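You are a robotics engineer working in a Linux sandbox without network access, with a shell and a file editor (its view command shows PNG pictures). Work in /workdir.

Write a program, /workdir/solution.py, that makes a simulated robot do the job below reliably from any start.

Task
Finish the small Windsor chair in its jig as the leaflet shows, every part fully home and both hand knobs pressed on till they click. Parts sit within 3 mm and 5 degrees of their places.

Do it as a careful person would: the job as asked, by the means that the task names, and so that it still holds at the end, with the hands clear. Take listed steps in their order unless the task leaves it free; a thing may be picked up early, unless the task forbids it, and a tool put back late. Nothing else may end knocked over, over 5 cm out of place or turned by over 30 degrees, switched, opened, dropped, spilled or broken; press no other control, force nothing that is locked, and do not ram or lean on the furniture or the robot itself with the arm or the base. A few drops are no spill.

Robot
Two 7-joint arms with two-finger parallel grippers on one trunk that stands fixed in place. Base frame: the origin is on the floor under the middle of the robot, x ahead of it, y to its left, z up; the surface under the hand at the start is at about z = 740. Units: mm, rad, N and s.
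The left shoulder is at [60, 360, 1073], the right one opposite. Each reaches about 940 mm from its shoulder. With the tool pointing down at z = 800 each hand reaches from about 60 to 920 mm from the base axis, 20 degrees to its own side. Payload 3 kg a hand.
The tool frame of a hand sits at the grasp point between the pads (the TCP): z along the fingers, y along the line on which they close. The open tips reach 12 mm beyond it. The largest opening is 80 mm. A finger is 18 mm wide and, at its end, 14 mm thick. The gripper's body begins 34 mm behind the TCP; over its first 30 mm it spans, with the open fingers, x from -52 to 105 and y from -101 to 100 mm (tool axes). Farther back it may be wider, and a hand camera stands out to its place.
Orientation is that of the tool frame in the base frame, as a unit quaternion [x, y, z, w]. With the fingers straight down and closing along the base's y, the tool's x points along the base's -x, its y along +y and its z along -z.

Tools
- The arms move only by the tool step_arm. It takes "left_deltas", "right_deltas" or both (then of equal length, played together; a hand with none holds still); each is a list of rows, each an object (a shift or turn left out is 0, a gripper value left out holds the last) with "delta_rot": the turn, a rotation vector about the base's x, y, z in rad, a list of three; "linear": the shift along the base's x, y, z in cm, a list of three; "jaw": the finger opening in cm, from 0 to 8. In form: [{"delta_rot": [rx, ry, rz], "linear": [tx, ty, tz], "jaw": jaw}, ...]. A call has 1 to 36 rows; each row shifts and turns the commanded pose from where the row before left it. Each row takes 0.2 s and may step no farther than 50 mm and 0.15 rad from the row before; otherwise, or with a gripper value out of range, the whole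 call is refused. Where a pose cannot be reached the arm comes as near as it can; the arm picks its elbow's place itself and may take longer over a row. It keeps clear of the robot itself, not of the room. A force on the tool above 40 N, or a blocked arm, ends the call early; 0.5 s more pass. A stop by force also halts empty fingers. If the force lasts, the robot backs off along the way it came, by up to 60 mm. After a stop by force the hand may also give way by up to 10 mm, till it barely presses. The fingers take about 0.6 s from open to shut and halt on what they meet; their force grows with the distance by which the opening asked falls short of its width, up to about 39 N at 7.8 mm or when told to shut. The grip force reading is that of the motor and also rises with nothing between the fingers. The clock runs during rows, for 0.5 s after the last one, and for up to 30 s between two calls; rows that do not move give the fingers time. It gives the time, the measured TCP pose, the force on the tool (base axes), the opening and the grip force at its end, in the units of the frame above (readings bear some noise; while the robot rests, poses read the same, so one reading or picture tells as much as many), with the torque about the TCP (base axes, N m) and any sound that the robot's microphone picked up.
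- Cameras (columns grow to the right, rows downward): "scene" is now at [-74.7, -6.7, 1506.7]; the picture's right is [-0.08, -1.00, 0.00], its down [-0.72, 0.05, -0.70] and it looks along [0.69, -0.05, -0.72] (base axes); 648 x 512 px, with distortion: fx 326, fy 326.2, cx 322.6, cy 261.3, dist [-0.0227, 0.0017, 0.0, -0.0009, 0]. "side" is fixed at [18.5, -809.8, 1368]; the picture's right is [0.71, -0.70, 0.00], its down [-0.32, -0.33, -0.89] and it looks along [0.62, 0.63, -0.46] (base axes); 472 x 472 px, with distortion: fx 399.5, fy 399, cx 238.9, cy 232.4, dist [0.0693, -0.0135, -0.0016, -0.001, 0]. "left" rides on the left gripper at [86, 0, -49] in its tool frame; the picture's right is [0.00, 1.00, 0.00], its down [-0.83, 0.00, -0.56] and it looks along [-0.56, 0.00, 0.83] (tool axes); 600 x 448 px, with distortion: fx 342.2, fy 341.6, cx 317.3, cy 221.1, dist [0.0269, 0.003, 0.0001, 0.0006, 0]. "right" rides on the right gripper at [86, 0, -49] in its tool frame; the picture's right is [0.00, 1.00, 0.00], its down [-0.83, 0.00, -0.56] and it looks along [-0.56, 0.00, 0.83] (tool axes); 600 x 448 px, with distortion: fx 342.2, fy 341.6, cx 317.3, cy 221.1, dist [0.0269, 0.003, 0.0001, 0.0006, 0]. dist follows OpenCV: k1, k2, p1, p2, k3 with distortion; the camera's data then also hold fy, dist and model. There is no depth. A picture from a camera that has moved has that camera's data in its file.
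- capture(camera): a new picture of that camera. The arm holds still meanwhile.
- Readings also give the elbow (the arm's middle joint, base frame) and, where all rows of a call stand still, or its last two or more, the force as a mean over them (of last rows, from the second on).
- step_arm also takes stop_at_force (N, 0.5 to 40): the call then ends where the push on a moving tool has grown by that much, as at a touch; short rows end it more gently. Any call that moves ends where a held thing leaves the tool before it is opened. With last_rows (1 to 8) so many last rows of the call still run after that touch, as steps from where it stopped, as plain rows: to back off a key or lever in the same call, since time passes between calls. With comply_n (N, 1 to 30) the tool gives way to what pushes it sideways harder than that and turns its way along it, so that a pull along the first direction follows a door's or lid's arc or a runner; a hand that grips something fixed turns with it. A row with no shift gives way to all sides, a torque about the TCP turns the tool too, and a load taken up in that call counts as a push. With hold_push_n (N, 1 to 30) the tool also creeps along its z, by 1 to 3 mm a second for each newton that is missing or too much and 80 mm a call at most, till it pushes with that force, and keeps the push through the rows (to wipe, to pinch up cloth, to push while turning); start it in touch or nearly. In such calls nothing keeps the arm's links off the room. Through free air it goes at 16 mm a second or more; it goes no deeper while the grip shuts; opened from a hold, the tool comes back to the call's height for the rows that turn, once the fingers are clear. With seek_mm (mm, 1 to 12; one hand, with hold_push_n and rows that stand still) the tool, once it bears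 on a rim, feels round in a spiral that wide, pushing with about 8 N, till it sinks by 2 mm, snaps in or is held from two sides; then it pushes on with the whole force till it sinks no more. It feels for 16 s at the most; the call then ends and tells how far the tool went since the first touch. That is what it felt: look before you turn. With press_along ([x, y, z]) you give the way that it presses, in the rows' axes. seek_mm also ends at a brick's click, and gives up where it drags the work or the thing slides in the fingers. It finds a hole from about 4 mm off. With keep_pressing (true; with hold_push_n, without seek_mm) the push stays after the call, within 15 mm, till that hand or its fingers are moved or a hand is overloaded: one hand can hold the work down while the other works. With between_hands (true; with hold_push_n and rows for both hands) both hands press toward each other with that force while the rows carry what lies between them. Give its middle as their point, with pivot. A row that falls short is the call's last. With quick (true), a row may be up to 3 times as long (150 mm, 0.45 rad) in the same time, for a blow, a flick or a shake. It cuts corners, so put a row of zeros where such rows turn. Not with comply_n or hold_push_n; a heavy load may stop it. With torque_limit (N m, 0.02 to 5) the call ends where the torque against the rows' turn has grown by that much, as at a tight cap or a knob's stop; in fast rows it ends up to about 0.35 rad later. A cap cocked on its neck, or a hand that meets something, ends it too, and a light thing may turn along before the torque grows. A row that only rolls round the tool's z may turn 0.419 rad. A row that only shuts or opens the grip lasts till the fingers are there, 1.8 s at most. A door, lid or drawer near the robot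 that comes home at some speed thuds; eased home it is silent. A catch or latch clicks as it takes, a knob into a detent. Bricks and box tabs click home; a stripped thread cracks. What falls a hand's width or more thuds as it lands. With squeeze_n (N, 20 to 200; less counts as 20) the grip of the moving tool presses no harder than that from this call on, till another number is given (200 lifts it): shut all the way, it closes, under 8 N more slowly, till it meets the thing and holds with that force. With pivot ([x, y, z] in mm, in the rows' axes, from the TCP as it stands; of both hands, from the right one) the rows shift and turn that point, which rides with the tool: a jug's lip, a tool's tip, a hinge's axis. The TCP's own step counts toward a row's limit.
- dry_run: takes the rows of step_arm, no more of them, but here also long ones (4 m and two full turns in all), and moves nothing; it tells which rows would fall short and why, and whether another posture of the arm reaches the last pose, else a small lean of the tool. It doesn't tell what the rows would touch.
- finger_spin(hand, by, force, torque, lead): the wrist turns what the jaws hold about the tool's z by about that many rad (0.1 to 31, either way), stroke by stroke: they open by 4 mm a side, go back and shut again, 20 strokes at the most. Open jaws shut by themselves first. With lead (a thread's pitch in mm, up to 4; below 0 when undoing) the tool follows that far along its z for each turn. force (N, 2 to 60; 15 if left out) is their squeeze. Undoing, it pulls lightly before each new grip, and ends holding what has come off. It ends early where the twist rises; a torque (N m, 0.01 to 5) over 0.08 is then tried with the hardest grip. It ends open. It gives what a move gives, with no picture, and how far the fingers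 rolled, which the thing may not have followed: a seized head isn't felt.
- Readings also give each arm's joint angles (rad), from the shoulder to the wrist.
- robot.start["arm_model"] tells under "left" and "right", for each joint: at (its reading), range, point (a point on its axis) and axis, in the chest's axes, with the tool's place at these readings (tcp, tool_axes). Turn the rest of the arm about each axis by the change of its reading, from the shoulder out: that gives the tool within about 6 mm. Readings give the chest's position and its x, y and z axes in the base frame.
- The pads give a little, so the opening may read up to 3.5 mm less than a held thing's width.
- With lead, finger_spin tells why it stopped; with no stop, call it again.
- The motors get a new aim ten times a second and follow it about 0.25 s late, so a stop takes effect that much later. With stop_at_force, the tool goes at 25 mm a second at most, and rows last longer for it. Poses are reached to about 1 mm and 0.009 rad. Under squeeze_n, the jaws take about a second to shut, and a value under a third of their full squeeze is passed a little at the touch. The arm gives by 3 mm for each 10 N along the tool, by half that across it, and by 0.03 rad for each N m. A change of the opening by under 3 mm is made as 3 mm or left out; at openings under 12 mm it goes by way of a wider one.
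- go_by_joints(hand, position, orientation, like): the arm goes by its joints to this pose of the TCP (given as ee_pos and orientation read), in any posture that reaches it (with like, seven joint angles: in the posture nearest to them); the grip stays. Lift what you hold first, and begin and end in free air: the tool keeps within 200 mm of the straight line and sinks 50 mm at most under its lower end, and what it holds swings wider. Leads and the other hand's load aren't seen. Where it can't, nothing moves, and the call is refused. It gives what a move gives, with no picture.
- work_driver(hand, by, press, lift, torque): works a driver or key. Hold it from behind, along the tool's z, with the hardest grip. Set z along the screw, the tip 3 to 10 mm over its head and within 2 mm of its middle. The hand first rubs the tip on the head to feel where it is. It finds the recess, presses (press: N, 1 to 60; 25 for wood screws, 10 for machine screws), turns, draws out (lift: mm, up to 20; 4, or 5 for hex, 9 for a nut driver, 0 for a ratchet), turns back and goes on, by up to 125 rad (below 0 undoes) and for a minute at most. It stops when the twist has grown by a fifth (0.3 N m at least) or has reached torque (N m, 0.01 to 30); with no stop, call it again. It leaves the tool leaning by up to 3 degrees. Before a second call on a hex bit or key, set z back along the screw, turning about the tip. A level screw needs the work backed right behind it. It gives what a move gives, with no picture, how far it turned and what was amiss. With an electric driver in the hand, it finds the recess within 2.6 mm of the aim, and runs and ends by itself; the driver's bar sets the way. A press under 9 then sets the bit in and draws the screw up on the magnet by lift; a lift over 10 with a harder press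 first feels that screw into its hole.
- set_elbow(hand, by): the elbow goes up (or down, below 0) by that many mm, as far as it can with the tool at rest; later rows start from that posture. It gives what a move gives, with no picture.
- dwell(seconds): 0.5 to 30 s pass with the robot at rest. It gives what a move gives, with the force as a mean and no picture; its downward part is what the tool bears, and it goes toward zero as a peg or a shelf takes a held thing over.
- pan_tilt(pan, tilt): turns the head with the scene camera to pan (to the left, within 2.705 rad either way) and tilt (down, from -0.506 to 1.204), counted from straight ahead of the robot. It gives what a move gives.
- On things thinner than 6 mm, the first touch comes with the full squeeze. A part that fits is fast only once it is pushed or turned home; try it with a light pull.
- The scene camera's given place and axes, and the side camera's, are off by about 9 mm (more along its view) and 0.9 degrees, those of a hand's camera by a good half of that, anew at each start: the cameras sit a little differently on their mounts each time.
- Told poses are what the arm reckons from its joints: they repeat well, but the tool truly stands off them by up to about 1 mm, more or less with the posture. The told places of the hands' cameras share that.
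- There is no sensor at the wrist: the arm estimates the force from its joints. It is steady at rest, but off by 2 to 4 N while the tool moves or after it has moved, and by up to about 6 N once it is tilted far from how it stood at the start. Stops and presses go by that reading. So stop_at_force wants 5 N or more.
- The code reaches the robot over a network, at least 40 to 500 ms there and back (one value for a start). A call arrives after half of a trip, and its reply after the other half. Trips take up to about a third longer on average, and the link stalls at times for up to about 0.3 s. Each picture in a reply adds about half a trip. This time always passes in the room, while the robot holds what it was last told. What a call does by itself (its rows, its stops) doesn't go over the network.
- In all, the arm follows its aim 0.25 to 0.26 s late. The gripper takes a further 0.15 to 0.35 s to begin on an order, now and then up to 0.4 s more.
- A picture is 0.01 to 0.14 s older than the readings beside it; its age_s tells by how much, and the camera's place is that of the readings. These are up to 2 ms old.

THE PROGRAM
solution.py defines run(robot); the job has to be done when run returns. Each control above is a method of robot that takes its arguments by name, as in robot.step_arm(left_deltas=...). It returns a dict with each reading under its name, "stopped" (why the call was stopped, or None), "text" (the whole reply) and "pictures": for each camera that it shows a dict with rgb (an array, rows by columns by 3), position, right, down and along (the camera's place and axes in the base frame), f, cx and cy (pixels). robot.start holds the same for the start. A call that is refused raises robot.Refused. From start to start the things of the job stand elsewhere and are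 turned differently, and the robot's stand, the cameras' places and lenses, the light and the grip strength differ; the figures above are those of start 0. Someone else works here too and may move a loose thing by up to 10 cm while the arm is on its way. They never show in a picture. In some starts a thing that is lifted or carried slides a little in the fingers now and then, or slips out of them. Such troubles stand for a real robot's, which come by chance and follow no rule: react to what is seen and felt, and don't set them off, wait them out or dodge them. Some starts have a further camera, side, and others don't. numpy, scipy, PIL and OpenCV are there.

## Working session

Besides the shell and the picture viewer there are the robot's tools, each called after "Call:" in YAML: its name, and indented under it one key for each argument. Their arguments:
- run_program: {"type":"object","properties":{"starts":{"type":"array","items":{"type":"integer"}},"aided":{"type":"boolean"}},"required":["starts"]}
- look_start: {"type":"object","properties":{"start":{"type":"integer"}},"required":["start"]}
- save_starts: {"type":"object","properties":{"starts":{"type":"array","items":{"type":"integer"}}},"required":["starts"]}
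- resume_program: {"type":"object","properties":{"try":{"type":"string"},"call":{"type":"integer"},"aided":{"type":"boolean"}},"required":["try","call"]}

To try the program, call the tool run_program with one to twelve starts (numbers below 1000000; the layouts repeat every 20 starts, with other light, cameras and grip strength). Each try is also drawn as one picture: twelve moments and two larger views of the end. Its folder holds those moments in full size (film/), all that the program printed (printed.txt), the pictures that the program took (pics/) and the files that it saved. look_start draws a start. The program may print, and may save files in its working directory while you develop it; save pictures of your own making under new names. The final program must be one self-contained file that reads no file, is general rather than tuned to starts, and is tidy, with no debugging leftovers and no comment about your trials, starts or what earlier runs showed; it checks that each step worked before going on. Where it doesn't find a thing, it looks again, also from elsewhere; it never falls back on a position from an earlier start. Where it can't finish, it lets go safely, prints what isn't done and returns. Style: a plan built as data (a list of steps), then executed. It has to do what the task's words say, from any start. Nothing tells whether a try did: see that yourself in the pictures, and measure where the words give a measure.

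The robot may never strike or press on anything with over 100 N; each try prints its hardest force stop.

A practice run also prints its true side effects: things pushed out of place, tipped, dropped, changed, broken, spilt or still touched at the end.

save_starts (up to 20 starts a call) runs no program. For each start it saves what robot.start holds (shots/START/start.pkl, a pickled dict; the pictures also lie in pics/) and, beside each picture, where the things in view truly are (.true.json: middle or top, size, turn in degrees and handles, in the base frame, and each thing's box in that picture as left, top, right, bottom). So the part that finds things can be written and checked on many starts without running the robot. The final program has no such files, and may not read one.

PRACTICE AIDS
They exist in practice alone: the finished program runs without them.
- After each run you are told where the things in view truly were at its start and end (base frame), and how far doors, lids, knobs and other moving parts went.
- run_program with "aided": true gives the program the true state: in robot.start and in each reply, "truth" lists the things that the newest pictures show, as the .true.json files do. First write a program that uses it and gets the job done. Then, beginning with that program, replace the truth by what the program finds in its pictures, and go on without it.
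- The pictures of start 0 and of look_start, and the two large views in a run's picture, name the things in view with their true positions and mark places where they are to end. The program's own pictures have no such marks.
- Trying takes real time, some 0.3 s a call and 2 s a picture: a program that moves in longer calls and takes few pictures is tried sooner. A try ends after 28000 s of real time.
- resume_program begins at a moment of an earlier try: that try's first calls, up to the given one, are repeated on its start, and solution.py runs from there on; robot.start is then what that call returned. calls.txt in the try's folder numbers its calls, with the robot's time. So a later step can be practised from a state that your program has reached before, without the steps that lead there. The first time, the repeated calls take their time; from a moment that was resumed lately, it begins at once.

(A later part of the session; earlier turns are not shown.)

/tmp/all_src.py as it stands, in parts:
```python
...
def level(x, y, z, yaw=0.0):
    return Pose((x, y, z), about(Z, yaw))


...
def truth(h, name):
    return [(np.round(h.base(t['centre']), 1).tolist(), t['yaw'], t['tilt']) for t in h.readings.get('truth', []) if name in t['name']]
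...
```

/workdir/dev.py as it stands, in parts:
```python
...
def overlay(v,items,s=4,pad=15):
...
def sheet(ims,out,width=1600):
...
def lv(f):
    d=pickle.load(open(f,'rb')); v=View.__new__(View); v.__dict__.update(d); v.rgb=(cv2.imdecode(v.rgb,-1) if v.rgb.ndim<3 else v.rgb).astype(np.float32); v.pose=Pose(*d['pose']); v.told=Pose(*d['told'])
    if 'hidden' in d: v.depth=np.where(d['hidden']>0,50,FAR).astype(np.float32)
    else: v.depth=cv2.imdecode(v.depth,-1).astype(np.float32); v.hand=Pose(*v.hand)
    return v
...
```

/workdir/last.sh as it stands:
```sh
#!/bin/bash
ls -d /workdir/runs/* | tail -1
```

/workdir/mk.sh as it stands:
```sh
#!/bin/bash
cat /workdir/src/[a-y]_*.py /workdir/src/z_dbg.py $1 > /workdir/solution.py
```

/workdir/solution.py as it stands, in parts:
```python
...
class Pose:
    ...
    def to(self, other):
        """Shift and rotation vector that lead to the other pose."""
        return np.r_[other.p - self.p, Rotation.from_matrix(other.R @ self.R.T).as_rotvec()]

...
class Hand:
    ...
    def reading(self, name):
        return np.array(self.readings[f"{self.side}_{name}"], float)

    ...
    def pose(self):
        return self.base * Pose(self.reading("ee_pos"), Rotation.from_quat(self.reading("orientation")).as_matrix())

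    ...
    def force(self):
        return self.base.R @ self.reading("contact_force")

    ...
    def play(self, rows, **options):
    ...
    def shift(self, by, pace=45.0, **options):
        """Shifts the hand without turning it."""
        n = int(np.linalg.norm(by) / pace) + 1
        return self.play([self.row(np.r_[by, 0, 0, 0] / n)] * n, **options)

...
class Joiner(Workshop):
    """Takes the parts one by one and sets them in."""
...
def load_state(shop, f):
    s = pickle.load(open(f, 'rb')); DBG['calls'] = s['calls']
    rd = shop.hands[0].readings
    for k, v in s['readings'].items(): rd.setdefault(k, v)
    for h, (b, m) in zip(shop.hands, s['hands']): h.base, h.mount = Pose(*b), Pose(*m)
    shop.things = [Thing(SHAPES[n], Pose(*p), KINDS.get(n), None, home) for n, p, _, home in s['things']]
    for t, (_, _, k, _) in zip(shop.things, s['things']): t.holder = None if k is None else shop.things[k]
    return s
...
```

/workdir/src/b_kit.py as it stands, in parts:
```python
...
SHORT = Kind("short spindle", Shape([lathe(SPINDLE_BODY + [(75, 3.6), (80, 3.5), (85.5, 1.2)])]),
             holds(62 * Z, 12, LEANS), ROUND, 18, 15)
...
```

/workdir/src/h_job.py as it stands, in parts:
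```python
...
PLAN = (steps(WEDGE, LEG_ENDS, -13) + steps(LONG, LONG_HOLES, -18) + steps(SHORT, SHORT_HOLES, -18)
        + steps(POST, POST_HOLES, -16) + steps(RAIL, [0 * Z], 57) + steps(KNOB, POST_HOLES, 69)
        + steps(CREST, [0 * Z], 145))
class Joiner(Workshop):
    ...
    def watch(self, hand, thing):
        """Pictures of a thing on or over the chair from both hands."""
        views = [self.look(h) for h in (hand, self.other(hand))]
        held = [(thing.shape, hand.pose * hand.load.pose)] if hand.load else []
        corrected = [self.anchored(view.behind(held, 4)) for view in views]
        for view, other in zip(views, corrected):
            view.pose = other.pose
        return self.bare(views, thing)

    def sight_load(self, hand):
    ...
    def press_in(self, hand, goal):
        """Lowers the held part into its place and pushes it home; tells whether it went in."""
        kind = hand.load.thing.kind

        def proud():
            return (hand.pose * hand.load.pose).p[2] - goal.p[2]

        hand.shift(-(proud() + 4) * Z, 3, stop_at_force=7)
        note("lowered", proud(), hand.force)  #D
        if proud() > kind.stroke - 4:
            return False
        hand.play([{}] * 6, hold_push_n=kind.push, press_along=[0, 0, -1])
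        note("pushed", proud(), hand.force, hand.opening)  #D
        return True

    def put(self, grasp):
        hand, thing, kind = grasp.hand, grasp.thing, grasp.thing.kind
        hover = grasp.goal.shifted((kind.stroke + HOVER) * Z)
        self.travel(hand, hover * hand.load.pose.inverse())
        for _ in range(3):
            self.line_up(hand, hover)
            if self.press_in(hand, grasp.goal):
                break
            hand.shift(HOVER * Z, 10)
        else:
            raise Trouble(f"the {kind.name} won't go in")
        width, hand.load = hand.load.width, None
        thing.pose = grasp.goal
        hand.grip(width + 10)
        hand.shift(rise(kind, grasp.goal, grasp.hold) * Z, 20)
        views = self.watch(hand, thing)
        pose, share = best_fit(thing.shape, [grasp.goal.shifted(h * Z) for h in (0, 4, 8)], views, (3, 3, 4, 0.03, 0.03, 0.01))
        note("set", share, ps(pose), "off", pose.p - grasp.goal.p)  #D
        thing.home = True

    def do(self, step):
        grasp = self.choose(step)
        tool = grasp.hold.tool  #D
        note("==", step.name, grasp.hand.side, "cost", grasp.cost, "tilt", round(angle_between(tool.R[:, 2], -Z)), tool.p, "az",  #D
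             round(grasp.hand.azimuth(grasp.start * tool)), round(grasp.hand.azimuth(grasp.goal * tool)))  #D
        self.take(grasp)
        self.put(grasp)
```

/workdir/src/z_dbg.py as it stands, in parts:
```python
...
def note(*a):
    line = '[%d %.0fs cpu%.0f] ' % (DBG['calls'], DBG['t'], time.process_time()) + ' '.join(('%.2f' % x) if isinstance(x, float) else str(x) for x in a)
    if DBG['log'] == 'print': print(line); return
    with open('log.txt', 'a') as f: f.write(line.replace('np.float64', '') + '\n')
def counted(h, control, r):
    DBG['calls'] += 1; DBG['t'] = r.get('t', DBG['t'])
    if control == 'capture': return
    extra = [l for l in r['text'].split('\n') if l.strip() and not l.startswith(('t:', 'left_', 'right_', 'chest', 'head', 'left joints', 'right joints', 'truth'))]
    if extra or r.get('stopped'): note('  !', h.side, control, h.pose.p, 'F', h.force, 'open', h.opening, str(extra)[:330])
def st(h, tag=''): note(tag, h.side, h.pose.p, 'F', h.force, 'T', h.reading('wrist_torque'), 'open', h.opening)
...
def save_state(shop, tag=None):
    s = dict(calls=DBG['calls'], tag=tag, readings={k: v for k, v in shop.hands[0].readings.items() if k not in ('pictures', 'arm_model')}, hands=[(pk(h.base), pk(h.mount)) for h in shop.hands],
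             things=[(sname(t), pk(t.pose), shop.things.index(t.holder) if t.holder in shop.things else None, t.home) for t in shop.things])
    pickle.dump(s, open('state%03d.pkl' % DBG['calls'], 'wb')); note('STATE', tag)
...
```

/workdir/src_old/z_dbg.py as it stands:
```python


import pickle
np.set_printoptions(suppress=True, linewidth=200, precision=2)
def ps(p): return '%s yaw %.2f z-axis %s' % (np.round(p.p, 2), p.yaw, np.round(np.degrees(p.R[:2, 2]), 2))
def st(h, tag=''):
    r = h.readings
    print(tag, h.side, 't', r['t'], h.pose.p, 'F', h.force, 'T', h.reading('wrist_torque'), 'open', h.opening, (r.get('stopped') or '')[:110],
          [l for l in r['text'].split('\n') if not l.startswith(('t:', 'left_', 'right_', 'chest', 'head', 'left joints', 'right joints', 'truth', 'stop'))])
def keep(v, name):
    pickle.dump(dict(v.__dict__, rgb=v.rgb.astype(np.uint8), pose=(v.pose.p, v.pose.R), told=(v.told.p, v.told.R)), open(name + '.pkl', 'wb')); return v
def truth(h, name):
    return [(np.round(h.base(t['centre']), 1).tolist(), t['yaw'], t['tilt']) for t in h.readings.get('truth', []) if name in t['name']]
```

```bash
cd /workdir; sed -n '/== wedge 1/,/== wedge 2/p' runs/012_start2/log.txt | cut -c1-260; sed -n '/== short spindle 4/,$p' runs/012_start2/log.txt | cut -c1-260 | head -24; for s in 4 7 9; do grep -E "lowered|!" runs/012_start$s/log.txt | tail -6 | cut -c1-300; done
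```

```text
[61 89s cpu14] == wedge 1 of 4 left cost 2.40 tilt 0 [ 0.  0. 29.] az -12 0
[64 94s cpu15] before grip 0.94 [-0.03 -0.31 -0.6 ] p064
[68 98s cpu15] gripped left [-163.46  106.71 -101.37] F [ 0.7 -1.6 -0.4] T [-0.03  0.13 -0.04] open 13.30
[69 100s cpu15] lifted left [-164.54  107.02  -61.27] F [ 1.  -4.6 -4.2] T [ 0.42  0.1  -0.12] open 13.30
[72 104s cpu15]   anchor 0.56 [ 0.2  -0.02  0.13] p071
[72 104s cpu15]   anchor 0.95 [-0.09 -0.15 -0.27] p072
[72 104s cpu15] in hand 0.98 [ 43.8 -35.6  16. ] yaw -0.1 lean [-1.1 -0.1] moved [ 1.02  0.79 -4.1   0.2  -1.3  -0.06] [1.0, 0.875]
[77 112s cpu15]   ! left step_arm [ 42.94 -35.88  19.99] F [ 1.9 -1.3 -1. ] open 13.10 ["stopped in row 13 (left hand): the force on the tool changed by as much as was asked; the commanded pose now lies on the row's line, as far along as the tool got"]
[77 112s cpu15] lowered 0.27 [ 1.9 -1.3 -1. ]
[78 114s cpu15] pushed -0.44 [ 0.4  1.5 15. ] 13.10
[82 116s cpu15]   anchor 0.60 [-0.14 -0.16 -0.09] p081
[82 116s cpu15]   anchor 0.89 [-0.02 -0.22 -0.25] p082
[82 116s cpu15] set 0.96 [ 43.5 -35.8 -13. ] yaw -0.0 lean [ 0.3 -0.4] off [1.46 0.21 0.04]
[82 116s cpu15] STATE 1
[82 116s cpu16] == wedge 2 of 4 left cost 2.43 tilt 0 [ 0.  0. 29.] az -12 0
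[322 448s cpu40] == short spindle 4 of 4 left cost 1.37 tilt 10 [ 0.  0. 62.] az -135 -30
[325 456s cpu41] before grip 0.92 [ 0.03 -0.28  0.48] p325
[329 462s cpu41] gripped left [ 34.31 201.41 -67.85] F [-0.1 -3.4  0.9] T [ 0.35 -0.01  0.19] open 10.50
[330 463s cpu41] lifted left [ 33.72 200.81 -28.15] F [ 1.  -4.1 -0.9] T [ 0.26  0.05 -0.07] open 10.50
[333 469s cpu41]   anchor 0.76 [-0.34  0.11 -0.34] p332
[333 469s cpu41]   anchor 1.00 [-0.18 -0.06 -0.23] p333
[333 469s cpu41] in hand 0.77 [23.5 89.1 19.9] yaw -29.7 lean [-0.1 -0.1] moved [ 0.56 -0.28 -0.03  0.14  0.26  0.  ] [0.681355893611908, 1.0]
[337 474s cpu41]   ! left step_arm [20.3  88.22 59.08] F [ 1.4 -1.5 -1.4] open 10.50 ["stopped in row 9 (left hand): the force on the tool changed by as much as was asked; the commanded pose now lies on the row's line, as far along as the tool got"]
[337 474s cpu41] lowered 15.90 [ 1.4 -1.5 -1.4]
[340 476s cpu41]   anchor 0.77 [-0.31 -0.05 -0.24] p339
[340 476s cpu41]   anchor 1.00 [-0.2  -0.04 -0.19] p340
[340 476s cpu42] in hand 0.78 [21.9 87.6 17.9] yaw -29.8 lean [ 0.4 -0. ] moved [-0.08 -0.03 -0.35 -0.07  0.41  0.  ] [0.7068448662757874, 1.0]
[343 480s cpu42]   ! left step_arm [20.4  88.42 59.38] F [ 1.2 -1.2 -1.4] open 10.50 ["stopped in row 10 (left hand): the force on the tool changed by as much as was asked; the commanded pose now lies on the row's line, as far along as the tool got"]
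[343 480s cpu42] lowered 15.85 [ 1.2 -1.2 -1.4]
[346 481s cpu42]   anchor 0.78 [-0.31 -0.   -0.26] p345
[346 481s cpu42]   anchor 1.00 [-0.16 -0.06 -0.22] p346
[346 481s cpu42] in hand 0.80 [22.1 87.8 18.3] yaw -29.8 lean [ 0.5 -0. ] moved [-0.11  0.08  0.31  0.1   0.03  0.  ] [0.732402503490448, 1.0]
[349 486s cpu42]   ! left step_arm [19.3  88.32 59.68] F [ 0.4 -2.4 -0.7] open 10.50 ["stopped in row 10 (left hand): the force on the tool changed by as much as was asked; the commanded pose now lies on the row's line, as far along as the tool got"]
[349 486s cpu42] lowered 16.47 [ 0.4 -2.4 -0.7]
[350 488s cpu42] TROUBLE Traceback (most recent call last):
  File "solution.py", line 1272, in run
    shop.do(step); save_state(shop,k+1)
    ~~~~~~~^^^^^^
  File "solution.py", line 1226, in do
[99 170s cpu18]   ! right step_arm [40.34 34.96 28.14] F [-0.6  0.3 -2.1] open 13.20 ["stopped in row 11 (right hand): the force on the tool changed by as much as was asked; the commanded pose now lies on the row's line, as far along as the tool got"]
[99 170s cpu18] lowered 11.63 [-0.6  0.3 -2.1]
[106 178s cpu18]   ! right step_arm [41.04 34.26 26.84] F [-0.8 -0.5 -0.7] open 13.20 ["stopped in row 11 (right hand): the force on the tool changed by as much as was asked; the commanded pose now lies on the row's line, as far along as the tool got"]
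[106 178s cpu18] lowered 10.74 [-0.8 -0.5 -0.7]
[114 187s cpu18]   ! right step_arm [39.94 34.96 28.24] F [-0.1 -1.6 -0.3] open 13.20 ["stopped in row 9 (right hand): the force on the tool changed by as much as was asked; the commanded pose now lies on the row's line, as far along as the tool got"]
[114 187s cpu18] lowered 11.81 [-0.1 -1.6 -0.3]
[352 606s cpu37]   ! left step_arm [-19.96 -89.52  67.08] F [-0.4 -0.6 -1.7] open 16.00 ["stopped in row 10 (left hand): the force on the tool changed by as much as was asked; the commanded pose now lies on the row's line, as far along as the tool got"]
[352 606s cpu37] lowered 14.41 [-0.4 -0.6 -1.7]
[358 615s cpu38]   ! left step_arm [-21.36 -88.62  66.88] F [ 0.1  0.5 -0.5] open 16.00 ["stopped in row 10 (left hand): the force on the tool changed by as much as was asked; the commanded pose now lies on the row's line, as far along as the tool got"]
[358 615s cpu38] lowered 14.04 [ 0.1  0.5 -0.5]
[365 624s cpu38]   ! left step_arm [-20.86 -88.92  66.98] F [ 0.9 -0.2  0.4] open 16.00 ["stopped in row 10 (left hand): the force on the tool changed by as much as was asked; the commanded pose now lies on the row's line, as far along as the tool got"]
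[365 624s cpu38] lowered 14.12 [ 0.9 -0.2  0.4]
[340 501s cpu38]   ! left step_arm [ 23.18 -87.96  62.47] F [ 1.7  0.  -0.3] open 10.40 ["stopped in row 9 (left hand): the force on the tool changed by as much as was asked; the commanded pose now lies on the row's line, as far along as the tool got"]
[340 501s cpu38] lowered 16.92 [ 1.7  0.  -0.3]
[345 507s cpu38]   ! left step_arm [ 23.68 -87.36  62.57] F [2.09 2.7  1.4 ] open 10.40 ["stopped in row 9 (left hand): the force on the tool changed by as much as was asked; the commanded pose now lies on the row's line, as far along as the tool got"]
[345 507s cpu38] lowered 19.50 [2.09 2.7  1.4 ]
[350 512s cpu39]   ! left step_arm [ 22.18 -87.76  62.47] F [ 1.3 -1.2  0.8] open 10.40 ["stopped in row 8 (left hand): the force on the tool changed by as much as was asked; the commanded pose now lies on the row's line, as far along as the tool got"]
[350 512s cpu39] lowered 19.24 [ 1.3 -1.2  0.8]
```

```bash
cd /workdir && wc -l solution.py src/*; ls runs/012_start2/state* | tail -2; sed -n '330,337p' runs/012_start2/calls.txt; cat > x7.py <<'E'
def run(robot):
    shop=Joiner(robot); load_state(shop,'/workdir/runs/012_start2/state322.pkl'); L=shop.hands[0]
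    def p(tag): print(tag,L.pose.p,np.round(L.pose.to(P0)[3:]*1000,1),L.force,L.reading('joint angles'))
    P0=L.pose; p('start')
    L.shift(20*Z,10); p('up20')
    for k in range(6): L.shift(-5*Z,3); p('d5')
    L.shift(30*Z,10); p('up30')
    L.shift(-30*Z,3,stop_at_force=20); p('d30 saf')
    L.play([{}]*3); p('wait')
    L.shift(30*Z,10); p('up30')
    L.shift(-30*Z,3); p('d30')
    for k in range(6):
        L.shift(-2*Z,3); p('d2')
        if L.force[2]>25: break
E
./mk.sh x7.py
```

```text
  1274 solution.py
   168 src/a_geom.py
   109 src/b_kit.py
   210 src/c_vision.py
   174 src/d_arm.py
    28 src/e_cal.py
   174 src/f_plan.py
   185 src/g_shop.py
   178 src/h_job.py
    39 src/z_dbg.py
  2539 total
runs/012_start2/state298.pkl
runs/012_start2/state322.pkl
330 463.2 s step_arm
331 468.8 s step_arm
332 468.9 s capture
333 469.0 s capture
334 470.3 s step_arm
335 471.1 s step_arm
336 471.9 s step_arm
337 474.3 s step_arm
```

Call:
resume_program:
  try: "012_start2"
  call: 336

```text
start 2: the program ran to its end; ended at 493 s after 18 calls; force stops 0; side effects: wc short is still touched; picture: runs/013_start2/film.png
truly, at the start (base frame, mm): long spindle middle [618.0, 315.0, 835.0], turned -78.0 degrees; long spindle middle [627.0, 271.0, 835.0], turned -78.0 degrees; long spindle middle [636.0, 227.0, 835.0], turned -78.0 degrees; long spindle middle [645.0, 183.0, 835.0], turned -78.0 degrees; long spindle middle [654.0, 139.0, 835.0], turned -78.0 degrees; short spindle middle [569.0, 282.0, 789.0], turned -78.0 degrees; short spindle middle [578.0, 238.0, 789.0], turned -78.0 degrees; short spindle middle [587.0, 194.0, 789.0], turned -78.0 degrees; short spindle middle [596.0, 150.0, 789.0], turned -78.0 degrees; arm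 post middle [519.0, 249.0, 793.0], turned -78.0 degrees; arm post middle [538.0, 161.0, 793.0], turned -78.0 degrees; bent arm rail middle [645.0, -367.0, 758.0], turned -88.0 degrees; curved crest rail middle [462.0, -278.0, 755.0], turned 37.0 degrees; walnut leg wedge middle [424.0, 174.0, 759.0], turned -103.0 degrees; walnut leg wedge middle [416.0, 135.0, 759.0], turned -103.0 degrees; walnut leg wedge middle [407.0, 96.0, 759.0], turned -103.0 degrees
truly, at the end (base frame, mm): long spindle middle [660.0, -80.0, 946.0], turned -135.0 degrees; long spindle middle [666.0, -50.0, 946.0], turned -116.0 degrees; long spindle middle [660.0, -20.0, 946.0], turned -95.0 degrees; long spindle middle [645.0, 7.0, 946.0], turned -93.0 degrees; long spindle middle [645.0, -106.0, 946.0], turned -64.0 degrees; short spindle middle [618.0, -128.0, 900.0], turned 39.0 degrees; short spindle middle [617.0, 29.0, 900.0], turned -6.0 degrees; short spindle middle [584.0, -138.0, 900.0], turned -6.0 degrees; short spindle middle [584.0, 38.0, 911.0], turned 30.0 degrees; arm post middle [519.0, 249.0, 793.0], turned -78.0 degrees; arm post middle [537.0, 161.0, 793.0], turned -78.0 degrees; bent arm rail middle [645.0, -367.0, 758.0], turned -88.0 degrees; curved crest rail middle [462.0, -278.0, 755.0], turned 37.0 degrees; walnut leg wedge middle [603.0, -14.0, 878.0], turned -90.0 degrees; walnut leg wedge middle [519.0, 2.0, 878.0], turned -90.0 degrees; walnut leg wedge middle [520.0, -102.0, 878.0], turned -90.0 degrees
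start [20.01 89.02 81.08] [0. 0. 0.] [ 2.7 -4.7 -0.9] [-1.41 -0.79  1.82  2.02  1.    0.94 -0.59]
up20 [ 20.01  88.53 101.98] [0. 0. 0.] [ 3.  -1.6 -1.7] [-1.38 -0.78  1.78  2.01  0.97  0.97 -0.57]
d5 [20.21 88.53 96.48] [0. 0. 0.] [ 1.  -2.6 -1. ] [-1.39 -0.78  1.79  2.01  0.97  0.96 -0.58]
d5 [20.31 88.33 91.58] [0. 0. 0.] [ 2.4 -3.1 -1.6] [-1.4  -0.78  1.8   2.02  0.98  0.95 -0.58]
d5 [20.31 87.92 86.18] [0. 0. 0.] [ 0.8 -1.2 -0.4] [-1.4  -0.79  1.81  2.02  0.99  0.94 -0.59]
d5 [19.91 88.52 81.38] [0. 0. 0.] [ 0.3 -3.4  0. ] [-1.41 -0.79  1.82  2.02  1.    0.94 -0.59]
d5 [20.3  88.82 76.18] [0. 0. 0.] [ 2.4 -0.8  1.1] [-1.42 -0.79  1.83  2.02  1.    0.93 -0.6 ]
d5 [20.1  88.42 70.98] [0. 0. 0.] [ 1.1 -1.3 -0. ] [-1.42 -0.8   1.85  2.02  1.02  0.92 -0.6 ]
up30 [ 20.01  88.73 101.68] [0. 0. 0.] [ 1.2 -2.  -4.4] [-1.38 -0.77  1.78  2.01  0.96  0.96 -0.57]
d30 saf [20.1  88.82 71.28] [0. 0. 0.] [ 2.3 -2.5 -2. ] [-1.42 -0.79  1.85  2.02  1.01  0.92 -0.6 ]
wait [20.   88.52 71.48] [0. 0. 0.] [ 2.4 -2.6 -2.1] [-1.42 -0.79  1.85  2.02  1.01  0.92 -0.6 ]
up30 [ 19.81  88.63 101.78] [0. 0. 0.] [ 1.4 -2.7 -3.5] [-1.39 -0.77  1.78  2.01  0.96  0.96 -0.57]
d30 [20.3  88.92 71.78] [0. 0. 0.] [-0.1 -1.6 -0.5] [-1.42 -0.79  1.85  2.02  1.    0.92 -0.6 ]
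d2 [20.3  89.12 69.88] [0. 0. 0.] [ 0.  -2.3 -0.5] [-1.43 -0.79  1.85  2.03  1.01  0.91 -0.6 ]
d2 [20.5  89.22 67.68] [0. 0. 0.] [ 1.  -1.2 -2.6] [-1.43 -0.79  1.86  2.03  1.01  0.91 -0.6 ]
d2 [20.4  88.52 66.18] [0. 0. 0.] [ 2.2 -1.5 -1.4] [-1.43 -0.8   1.86  2.03  1.02  0.91 -0.6 ]
d2 [20.4  88.42 64.58] [ 1.2 -2.4  2.1] [ 2.  -2.1  0.7] [-1.44 -0.8   1.87  2.03  1.02  0.91 -0.6 ]
d2 [20.2  88.32 61.68] [ 1.2 -2.4  2.1] [ 1.8 -1.7 -1.6] [-1.44 -0.8   1.87  2.03  1.02  0.9  -0.61]
d2 [20.1  88.52 59.78] [0. 0. 0.] [ 1.4 -2.2 -1.7] [-1.44 -0.8   1.88  2.03  1.03  0.9  -0.61]
```

```bash
cd /workdir && cat > t.py <<'E'
from dev import *
ims=[]
for f in ('p345','p346'):
    v=lv(f'runs/012_start2/{f}.pkl'); print(v.hand.p)
    ims.append(overlay(v,[(SHORT.shape,level(22.1,87.8,18.3))],s=2 if f=='p345' else 7,pad=60 if f=='p345' else 35))
sheet(ims,'v/a.png',1800)
E
python t.py; cat > x7.py <<'E'
def run(robot):
    shop=Joiner(robot); load_state(shop,'/workdir/runs/012_start2/state322.pkl'); L=shop.hands[0]
    def p(tag): print(tag,L.pose.p,L.force,L.reading('wrist_torque'),truth(L,'short')[-1:] if 0 else [t for t in truth(L,'short') if t[0][1]>84])
    p('start'); L.shift(-18*Z,5); p('d18')
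    for k in range(14):
        L.shift(-1.5*Z,3); p('d')
        if L.force[2]>25: break
E
./mk.sh x7.py
```

```text
[20.51 88.82 79.48]
[ -14.34 -119.35  176.85]
```

View /workdir/v/a.png

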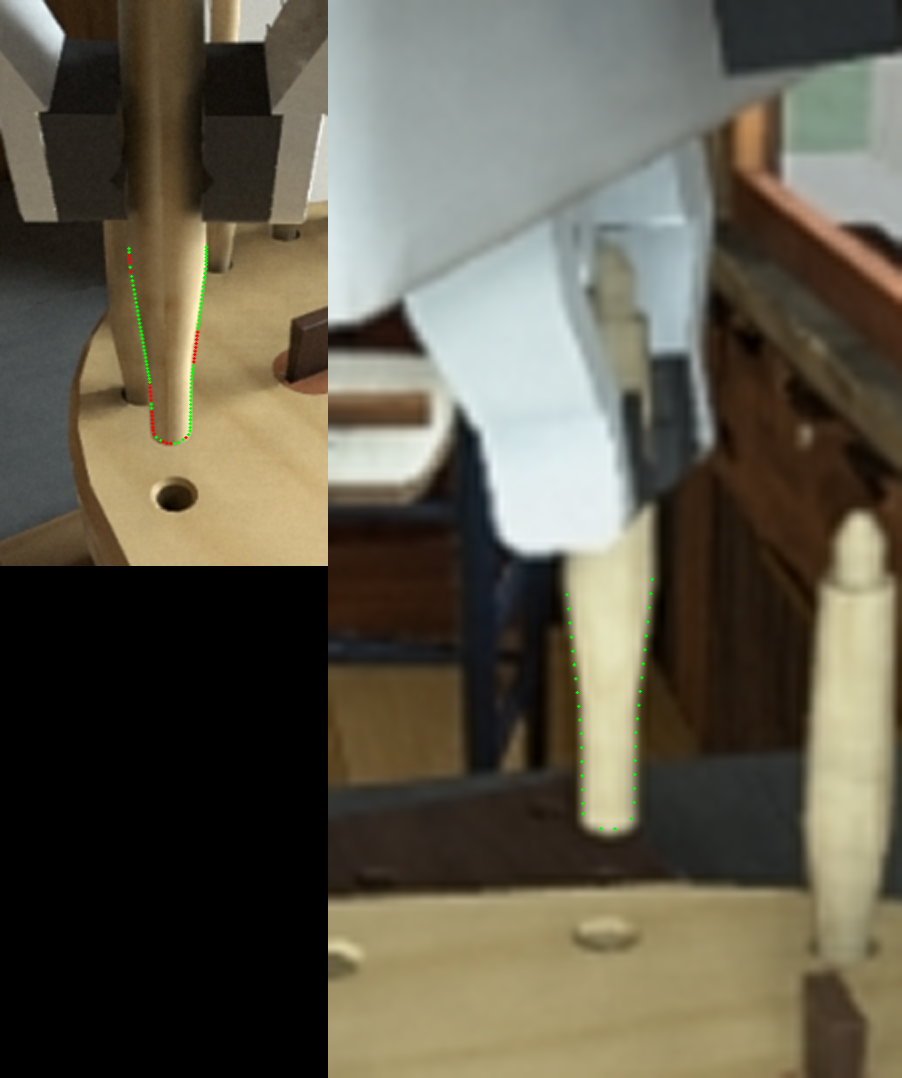

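Call:
resume_program:
  try: "012_start2"
  call: 336
  aided: true

```text
start 2: the program ran to its end; ended at 484 s after 15 calls; force stops 0; side effects: wc short is still touched; picture: runs/014_start2/film.png
truly, at the start (base frame, mm): long spindle middle [618.0, 315.0, 835.0], turned -78.0 degrees; long spindle middle [627.0, 271.0, 835.0], turned -78.0 degrees; long spindle middle [636.0, 227.0, 835.0], turned -78.0 degrees; long spindle middle [645.0, 183.0, 835.0], turned -78.0 degrees; long spindle middle [654.0, 139.0, 835.0], turned -78.0 degrees; short spindle middle [569.0, 282.0, 789.0], turned -78.0 degrees; short spindle middle [578.0, 238.0, 789.0], turned -78.0 degrees; short spindle middle [587.0, 194.0, 789.0], turned -78.0 degrees; short spindle middle [596.0, 150.0, 789.0], turned -78.0 degrees; arm post middle [519.0, 249.0, 793.0], turned -78.0 degrees; arm post middle [538.0, 161.0, 793.0], turned -78.0 degrees; bent arm rail middle [645.0, -367.0, 758.0], turned -88.0 degrees; curved crest rail middle [462.0, -278.0, 755.0], turned 37.0 degrees; walnut leg wedge middle [424.0, 174.0, 759.0], turned -103.0 degrees; walnut leg wedge middle [416.0, 135.0, 759.0], turned -103.0 degrees; walnut leg wedge middle [407.0, 96.0, 759.0], turned -103.0 degrees
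truly, at the end (base frame, mm): long spindle middle [660.0, -80.0, 946.0], turned -135.0 degrees; long spindle middle [666.0, -50.0, 946.0], turned -116.0 degrees; long spindle middle [660.0, -20.0, 946.0], turned -95.0 degrees; long spindle middle [645.0, 7.0, 946.0], turned -93.0 degrees; long spindle middle [645.0, -106.0, 946.0], turned -64.0 degrees; short spindle middle [618.0, -128.0, 900.0], turned 39.0 degrees; short spindle middle [617.0, 29.0, 900.0], turned -6.0 degrees; short spindle middle [584.0, -138.0, 900.0], turned -6.0 degrees; short spindle middle [583.0, 38.0, 900.0], turned 27.0 degrees; arm post middle [519.0, 249.0, 793.0], turned -78.0 degrees; arm post middle [537.0, 161.0, 793.0], turned -78.0 degrees; bent arm rail middle [645.0, -367.0, 758.0], turned -88.0 degrees; curved crest rail middle [462.0, -278.0, 755.0], turned 37.0 degrees; walnut leg wedge middle [603.0, -14.0, 878.0], turned -90.0 degrees; walnut leg wedge middle [519.0, 2.0, 877.0], turned -90.0 degrees; walnut leg wedge middle [520.0, -102.0, 878.0], turned -90.0 degrees
start [20.01 89.02 81.08] [ 2.7 -4.7 -0.9] [ 0.33  0.24 -0.01] [([21.4, 88.6, 63.0], 27.0, 0)]
d18 [20.3  88.62 63.28] [ 1.1 -2.  -0.6] [0.15 0.07 0.08] [([21.4, 87.6, 45.0], 27.0, 0)]
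d [20.4  88.62 61.78] [ 1.4 -2.3 -1. ] [0.17 0.12 0.01] [([21.4, 87.6, 43.0], 27.0, 0)]
d [20.3  88.32 60.08] [ 1.7 -1.3 -1.4] [0.09 0.07 0.04] [([21.4, 87.6, 42.0], 27.0, 0)]
d [19.9  88.52 59.18] [1.5 0.4 0.1] [-0.1   0.2  -0.01] [([20.4, 87.6, 41.0], 27.0, 0)]
d [19.9  88.32 57.28] [ 2.4 -1.2 -0.9] [-0.13  0.23 -0.07] [([20.4, 87.6, 39.0], 27.0, 0)]
d [19.7  88.32 55.18] [ 1.2 -0.4 -0.1] [ 0.    0.14 -0.06] [([20.4, 87.6, 37.0], 27.0, 0)]
d [20.   88.42 54.18] [ 2.5 -0.5  0.5] [ 0.04  0.3  -0.05] [([20.4, 87.6, 36.0], 27.0, 0)]
d [19.8  88.42 52.38] [ 0.8 -1.   0.4] [0.03 0.11 0.14] [([20.4, 87.6, 34.0], 27.0, 0)]
d [19.8  88.52 51.38] [ 1.1 -1.4  0.3] [-0.08  0.13  0.05] [([20.4, 87.6, 33.0], 27.0, 0)]
d [19.9  88.82 49.58] [ 1.8 -1.2 -1. ] [-0.04  0.29 -0.05] [([20.4, 87.6, 31.0], 27.0, 0)]
d [19.9  88.42 48.28] [ 0.5 -1.6 -1.3] [ 0.05  0.24 -0.06] [([20.4, 87.6, 30.0], 27.0, 0)]
d [20.   88.42 46.88] [ 1.7 -1.7 -0.6] [ 0.05  0.26 -0.05] [([20.4, 87.6, 29.0], 27.0, 0)]
d [19.79 88.62 44.58] [ 0.8 -3.4 -1. ] [0.12 0.12 0.21] [([20.4, 87.6, 27.0], 27.0, 0)]
d [19.59 88.62 43.68] [ 1.8 -2.8 -2.2] [ 0.2   0.23 -0.04] [([20.4, 87.6, 25.0], 27.0, 0)]
d [19.79 88.52 42.88] [ 1.1 -2.6 -0.4] [0.12 0.05 0.05] [([20.4, 87.6, 25.0], 27.0, 0)]
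```

```bash
cd /workdir && grep -h -E "lowered|pushed" runs/012_start{7,9}/log.txt | awk '{printf "%s %s; ", substr($4,1,1), $5}'; echo; grep -h "in hand" runs/012_start*/log.txt | sed 's/.*in hand \([0-9.]*\).*moved/\1/' | awk '{print}' | sort -t'[' -k1,1 | head -8 | cut -c1-110; python - <<'E'
s=open('src/h_job.py').read()
old=s[s.index("        hand.shift(-(proud() + 4) * Z"):s.index("    def put(self")]
new='''        hand.shift(-(proud() + 2) * Z, 3, stop_at_force=10)
        note("lowered", proud(), hand.force)  #D
        for feel in ({}, {"seek_mm": 4}):
            rows = 6 + int(max(0, proud()) / 2.5) * (not feel)
            hand.play([{}] * min(rows, 36), hold_push_n=kind.push, press_along=[0, 0, -1], **feel)
            note("pushed", feel, proud(), hand.force, hand.opening)  #D
            if proud() < kind.stroke - 7:
                return True
        return False

'''
s=s.replace(old,new)
open('src/h_job.py','w').write(s)
z=open('src/z_dbg.py').read()
z=z.replace("str(extra)[:330]","str(extra).replace('the force on the tool changed by as much as was asked; the commanded pose now lies on the row\\'s line, as far along as the tool got','FORCE')[:330]")
z=z.replace("t.home) for t in shop.things])","t.home) for t in shop.things], measured=[t.measured for t in shop.things])").replace("    return s\n","    for t, m in zip(shop.things, s.get('measured', [])): t.measured = m\n    return s\n")
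open('src/z_dbg.py','w').write(z)
E
cat > res.sh <<'E'
#!/bin/bash
# res.sh <run dir> <steps done> : builds a solution that resumes from that state; prints the call number
n=$(grep "STATE $2\$" runs/$1/log.txt | tail -1 | sed 's/\[\([0-9]*\) .*/\1/')
f=$(printf "/workdir/runs/$1/state%03d.pkl" $n)
cat > /tmp/xr.py <<F
import traceback
def run(robot):
    shop=Joiner(robot); load_state(shop,'$f')
    try:
        for k,step in list(enumerate(PLAN))[$2:${3:-99}]:
            shop.do(step); save_state(shop,k+1)
    except Exception as e:
        print('TROUBLE',step.name,e); note('TROUBLE',traceback.format_exc()[-600:])
F
./mk.sh /tmp/xr.py; echo call $n
E
chmod +x res.sh; ./res.sh 012_start7 13
```

```text
l 0.36; p -0.13; l 0.39; p 0.09; l 0.24; p 0.15; l 0.55; p 0.34; l -0.98; p -1.08; l -0.22; p -0.42; l -0.67; p -1.07; l -0.43; p -0.63; l -0.13; p -0.22; l 0.32; p 0.13; l -0.16; p -0.36; l 20.11; l 21.81; l -0.87; p -1.06; l -0.78; p -0.98; l 14.41; l 14.04; l 14.12; l 11.31; l 0.02; p -0.09; l 11.86; l 11.58; l 0.50; p 0.21; l 0.59; p 0.50; l 1.13; p 1.03; l -0.80; p -0.99; l -0.36; p -0.56; l -0.08; p -0.46; l 6.25; p 0.06; l -0.85; p -1.04; l 16.86; l -0.82; p -0.92; l 16.92; l 16.45; l -0.10; p -0.30; l 16.92; l 19.50; l 19.24; 
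0.53 [ 0.34 -0.15  2.49 -0.26  0.11  0.  ] [0.5665662884712219, 0.45239439606666565]
0.54 [-0.53  1.51 -0.97  1.73 -0.09 -0.  ] [0.535095751285553, 0.5568537712097168]
0.62 [ 0.38  0.07 -1.38 -0.74 -0.75  0.  ] [0.5706270933151245, 0.800000011920929]
0.63 [0.21 1.23 3.08 0.66 0.19 0.  ] [0.6025617718696594, 0.6993958950042725]
0.66 [ 0.67  1.01 -0.47  0.27  0.48  0.  ] [0.581891655921936, 0.9152542352676392]
0.66 [-0.82  0.64 -0.16  0.74  0.66 -0.  ] [0.6059464812278748, 0.8333333134651184]
0.67 [ 0.38 -1.49 -0.02 -1.64 -0.38  0.  ] [0.6039026379585266, 0.8823529481887817]
0.69 [-0.12  0.19 -0.02 -0.19 -0.31 -0.  ] [0.6155264377593994, 0.9137930870056152]
call 334
```

Call:
resume_program:
  try: "012_start7"
  call: 334

```text
start 7: the program ran to its end; ended at 808 s after 121 calls; force stops 0; side effects: none; picture: runs/015_start7/film.png
truly, at the start (base frame, mm): long spindle middle [715.0, 430.0, 835.0], turned -66.0 degrees; long spindle middle [734.0, 389.0, 835.0], turned -66.0 degrees; long spindle middle [752.0, 348.0, 835.0], turned -66.0 degrees; long spindle middle [771.0, 307.0, 835.0], turned -66.0 degrees; long spindle middle [789.0, 266.0, 835.0], turned -66.0 degrees; short spindle middle [674.0, 387.0, 789.0], turned -66.0 degrees; short spindle middle [693.0, 346.0, 789.0], turned -66.0 degrees; short spindle middle [712.0, 305.0, 789.0], turned -66.0 degrees; short spindle middle [730.0, 264.0, 789.0], turned -66.0 degrees; arm post middle [634.0, 344.0, 793.0], turned -66.0 degrees; arm post middle [671.0, 262.0, 793.0], turned -66.0 degrees; bent arm rail middle [604.0, -256.0, 758.0], turned -83.0 degrees; curved crest rail middle [441.0, -39.0, 755.0], turned 127.0 degrees; walnut leg wedge middle [499.0, 359.0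, 759.0], turned -109.0 degrees; walnut leg wedge middle [486.0, 322.0, 759.0], turned -109.0 degrees; walnut leg wedge middle [473.0, 284.0, 759.0], turned -109.0 degrees
truly, at the end (base frame, mm): long spindle middle [695.0, -6.0, 946.0], turned -86.0 degrees; long spindle middle [711.0, 20.0, 946.0], turned -135.0 degrees; long spindle middle [716.0, 50.0, 946.0], turned -116.0 degrees; long spindle middle [711.0, 80.0, 946.0], turned -96.0 degrees; long spindle middle [695.0, 107.0, 946.0], turned -76.0 degrees; short spindle middle [668.0, -28.0, 900.0], turned 35.0 degrees; short spindle middle [668.0, 129.0, 900.0], turned 0.0 degrees; short spindle middle [634.0, 138.0, 900.0], turned -110.0 degrees; short spindle middle [634.0, -38.0, 900.0], turned -39.0 degrees; arm post middle [592.0, -38.0, 905.0], turned -100.0 degrees; arm post middle [592.0, 138.0, 905.0], turned -121.0 degrees; bent arm rail middle [649.0, 50.0, 937.0], turned -90.0 degrees; curved crest rail middle [441.0, -39.0, 755.0], turned 127.0 degrees; walnut leg wedge middle [570.0, 102.0, 878.0], turned -89.0 degrees; walnut leg wedge middle [570.0, -2.0, 878.0], turned -90.0 degrees; walnut leg wedge middle [654.0, 86.0, 877.0], turned -90.0 degrees
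TROUBLE crest rail 1 of 1 the left hand didn't arrive: out of reach
```

```bash
cd /workdir && cut -c1-250 $(./last.sh)/log.txt | grep -v anchor | tail -60; grep -E -B3 -A1 "lowered 2[01]" runs/012_start7/log.txt | grep -v anchor | cut -c1-200
```

```text
[345 595s cpu1] gripped left [ 21.32 293.12 -61.49] F [-0.3 -0.3  0.6] T [ 0.07 -0.08 -0.02] open 16.30
[346 597s cpu1] lifted left [ 20.73 293.23 -21.29] F [-0.5 -0.4 -1.9] T [ 0.12 -0.1  -0.13] open 16.30
[349 602s cpu2] in hand 0.63 [-20.7 -88.7  20.8] yaw -39.9 lean [1.6 0.5] moved [-0.89 -0.08  0.65 -0.35  1.4   0.  ] [0.5261326432228088, 0.8965517282485962]
[354 611s cpu2]   ! left step_arm [-20.66 -88.52  66.78] F [ 0.4  0.3 -0.8] open 16.30 ["stopped in row 10 (left hand): FORCE"]
[354 611s cpu2] lowered 15.92 [ 0.4  0.3 -0.8]
[355 615s cpu2] pushed {} -1.48 [-2.1  -0.29 14.8 ] 16.30
[359 619s cpu3] set 0.80 [-19.9 -88.2 -17.3] yaw -40.0 lean [-0.3  0.4] off [ 0.06 -0.15 -1.3 ]
[359 619s cpu3] STATE 14
[359 619s cpu3] == arm post 2 of 2 left cost 0.32 tilt 0 [ 0.  0. 68.] az 35 -20
[362 626s cpu3] before grip 0.77 [-1.73 -0.85  1.15] p362
[365 632s cpu3] gripped left [ 59.   210.91 -61.36] F [ 0.3 -0.4 -0.8] T [ 0.02 -0.05  0.08] open 16.60
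[366 634s cpu3] lifted left [ 58.31 210.72 -21.26] F [ 1.3 -0.6 -2.3] T [ 0.14  0.06 -0.13] open 16.60
[369 638s cpu4] in hand 0.59 [-20.   88.8  19.2] yaw -20.1 lean [0.5 0.2] moved [-0.16 -0.03 -0.75 -0.46  0.24  0.  ] [0.501969039440155, 0.8977328538894653]
[374 648s cpu4] lowered -2.58 [ 1.5 -0.5  0.9]
[375 650s cpu4] pushed {} -2.68 [-1.7   0.51 14.6 ] 16.60
[379 653s cpu4] set 0.84 [-19.5  87.9 -17.9] yaw -20.0 lean [-0.3  0.1] off [ 0.5  -0.1  -1.87]
[379 653s cpu4] STATE 15
[384 668s cpu6] inspect arm rail 0.97 [ -45.3 -311.5 -122.7] yaw 7.5 lean [-0.1 -0.1] [-0.79 -0.35  1.3 ] ['p382', 'p384']
[384 668s cpu7] == arm rail 1 of 1 right cost 4.17 tilt 15 [ 0.  88.  14.5] az 7 0
[388 683s cpu9] before grip 0.80 [ 0.61  0.31 -0.48] p388
[391 688s cpu9] gripped right [ -56.58 -224.07 -108.38] F [3.  0.3 2. ] T [-0.01  0.45  0.  ] open 20.50
[392 689s cpu9] lifted right [ -56.88 -224.27  -68.78] F [ 3.2  0.1 -0.1] T [0.1  0.39 0.05] open 20.50
[395 695s cpu10] in hand 0.90 [  1.4   0.4 179.2] yaw 0.0 lean [0.1 0.1] moved [ 0.6   0.33 -0.53 -0.04  0.38 -0.22] [0.8668107390403748, 0.9158139824867249]
[400 710s cpu10] lowered -1.29 [ 0.5 -0.7  3.6]
[401 712s cpu10] pushed {} -1.52 [ 0.2 -2.3 14.8] 20.50
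[405 716s cpu11] set 0.84 [ 0.1  0.  55.2] yaw -0.0 lean [-0. -0.] off [ 0.08  0.02 -1.8 ]
[405 716s cpu11] STATE 16
[409 727s cpu11] inspect hand knob 0.68 [-161.3 -400.9 -135. ] yaw -6.1 lean [0. 0.] [0.37 1.04 0.  ] ['p407', 'p409']
[409 727s cpu12] == hand knob 1 of 2 right cost 1.17 tilt 0 [ 0.  0. 14.] az -6 0
[412 735s cpu12] before grip 0.64 [ 0.46 -0.73  0.73] p412
[416 741s cpu12] gripped right [-161.61 -401.54 -121.26] F [2.7 0.1 0.4] T [-0.01  0.28  0.08] open 19.20
[417 743s cpu12] lifted right [-162.01 -401.24  -80.96] F [ 2.  -1.4  0.7] T [ 0.06  0.26 -0.04] open 19.20
[420 747s cpu12] in hand 0.73 [-20.7 -87.5  99. ] yaw -0.2 lean [-1.4  0. ] moved [-1.04  0.75  0.17 -0.03 -1.57  0.  ] [0.699999988079071, 0.6000000238418579]
[425 756s cpu12] lowered 1.96 [2.3 0.5 6.4]
[426 758s cpu12]   ! right step_arm [-17.7  -88.41  83.11] F [ 1.5 -0.6 18.3] open 19.20 ['heard: snap']
[426 758s cpu12] pushed {} 0.56 [ 1.5 -0.6 18.3] 19.20
[430 761s cpu12] set 0.77 [-21.9 -87.5  72. ] yaw -0.0 lean [-0.1 -0.1] off [-1.88  0.46  3.02]
[430 761s cpu12] STATE 17
[434 770s cpu13] inspect hand knob 0.53 [-170.3 -455.8 -135. ] yaw 7.8 lean [-0. -0.] [1.25 1.23 0.  ] ['p432', 'p434']
[434 770s cpu13] == hand knob 2 of 2 right cost 2.78 tilt 15 [ 0.   0.  15.5] az -22 0
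[437 776s cpu14] before grip 0.68 [-0.74 -0.36  0.71] p437
[440 781s cpu14] gripped right [-170.28 -456.43 -119.86] F [ 2.9 -0.9  0.5] T [ 0.14  0.3  -0.04] open 19.80
[441 783s cpu14] lifted right [-170.28 -457.03  -79.96] F [2.  0.1 1.9] T [ 0.06  0.28 -0.05] open 19.80
[444 788s cpu14] in hand 0.58 [-20.1  88.7  99. ] yaw -0.3 lean [-0.9 -0.5] moved [ 0.47  0.24  0.29  0.56 -0.57 -0.  ] [0.5390562415122986, 0.6000000238418579]
[449 797s cpu14] lowered 0.05 [ 2.1 -0.8  6. ]
[450 799s cpu14]   ! right step_arm [-19.17  89.09  82.5 ] F [ 2.6 -0.7 16.3] open 19.80 ['heard: snap']
[450 799s cpu14] pushed {} -1.35 [ 2.6 -0.7 16.3] 19.80
[454 803s cpu14] set 0.68 [-20.4  88.2  69.8] yaw -0.0 lean [-0.5  0.1] off [-0.43  0.23  0.8 ]
[454 803s cpu14] STATE 18
[455 808s cpu15]   ! left step_arm [-228.65  -46.37   49.99] F [-0.4  0.7 -1. ] open 80.00 ['left hand out of reach, approached as far as the arm can: row 9 (row 9: the arm would meet the other arm; short by 27.0 mm and 0.052 rad)']
[455 808s cpu15] TROUBLE line 927, in look_at
    self.travel(hand, self.room(hand).vantage(targets, azimuth, elevation, distance, aside, sight=sight), jaw=80)
    ~~~~~~~~~~~^^^^^^^^^^^^^^^^^^^^^^^^^^^^^^^^^^^^^^^^^^^^^^^^^^^^^^^^^^^^^^^^^^^^^^^^^^^^^^^^^^^^^^^^^^^^^^^^^^
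  File "solution.py", line 914, in travel
    hand.go(*way, pace=35 if hand.load else 45, jaw=jaw)
    ~~~~~~~^^^^^^^^^^^^^^^^^^^^^^^^^^^^^^^^^^^^^^^^^^^^^
  File "solution.py", line 641, in go
    raise Trouble(f"the {self.side} hand didn't arrive: {reply['stopped'] or 'out of reach'}")
<run_path>.Trouble: the left hand didn't arrive: out of reach

[295 511s cpu34] in hand 0.63 [ 22.6 -87.5  23.7] yaw -10.1 lean [ 0.2 -0.6] moved [0.21 1.23 3.08 0.66 0.19 0.  ] [0.6025617718696594, 0.6993958950042725]
[300 520s cpu34]   ! left step_arm [ 21.64 -88.23  60.57] F [0.  1.  0.5] open 10.60 ["stopped in row 9 (left hand): the force on the tool changed by as much as was asked; the commanded pose now lies 
[300 520s cpu34] lowered 20.11 [0.  1.  0.5]
[303 521s cpu34] in hand 0.74 [ 22.1 -87.9  23.9] yaw -10.1 lean [-0.6  0.5] moved [ 0.12 -0.6   1.99 -0.55 -0.3  -0.  ] [0.6585049033164978, 0.9268292784690857]
[305 526s cpu34]   ! left step_arm [ 22.44 -88.43  60.27] F [ 1.  -0.1  1.1] open 10.60 ["stopped in row 7 (left hand): the force on the tool changed by as much as was asked; the commanded pose now li
[305 526s cpu34] lowered 21.81 [ 1.  -0.1  1.1]
```

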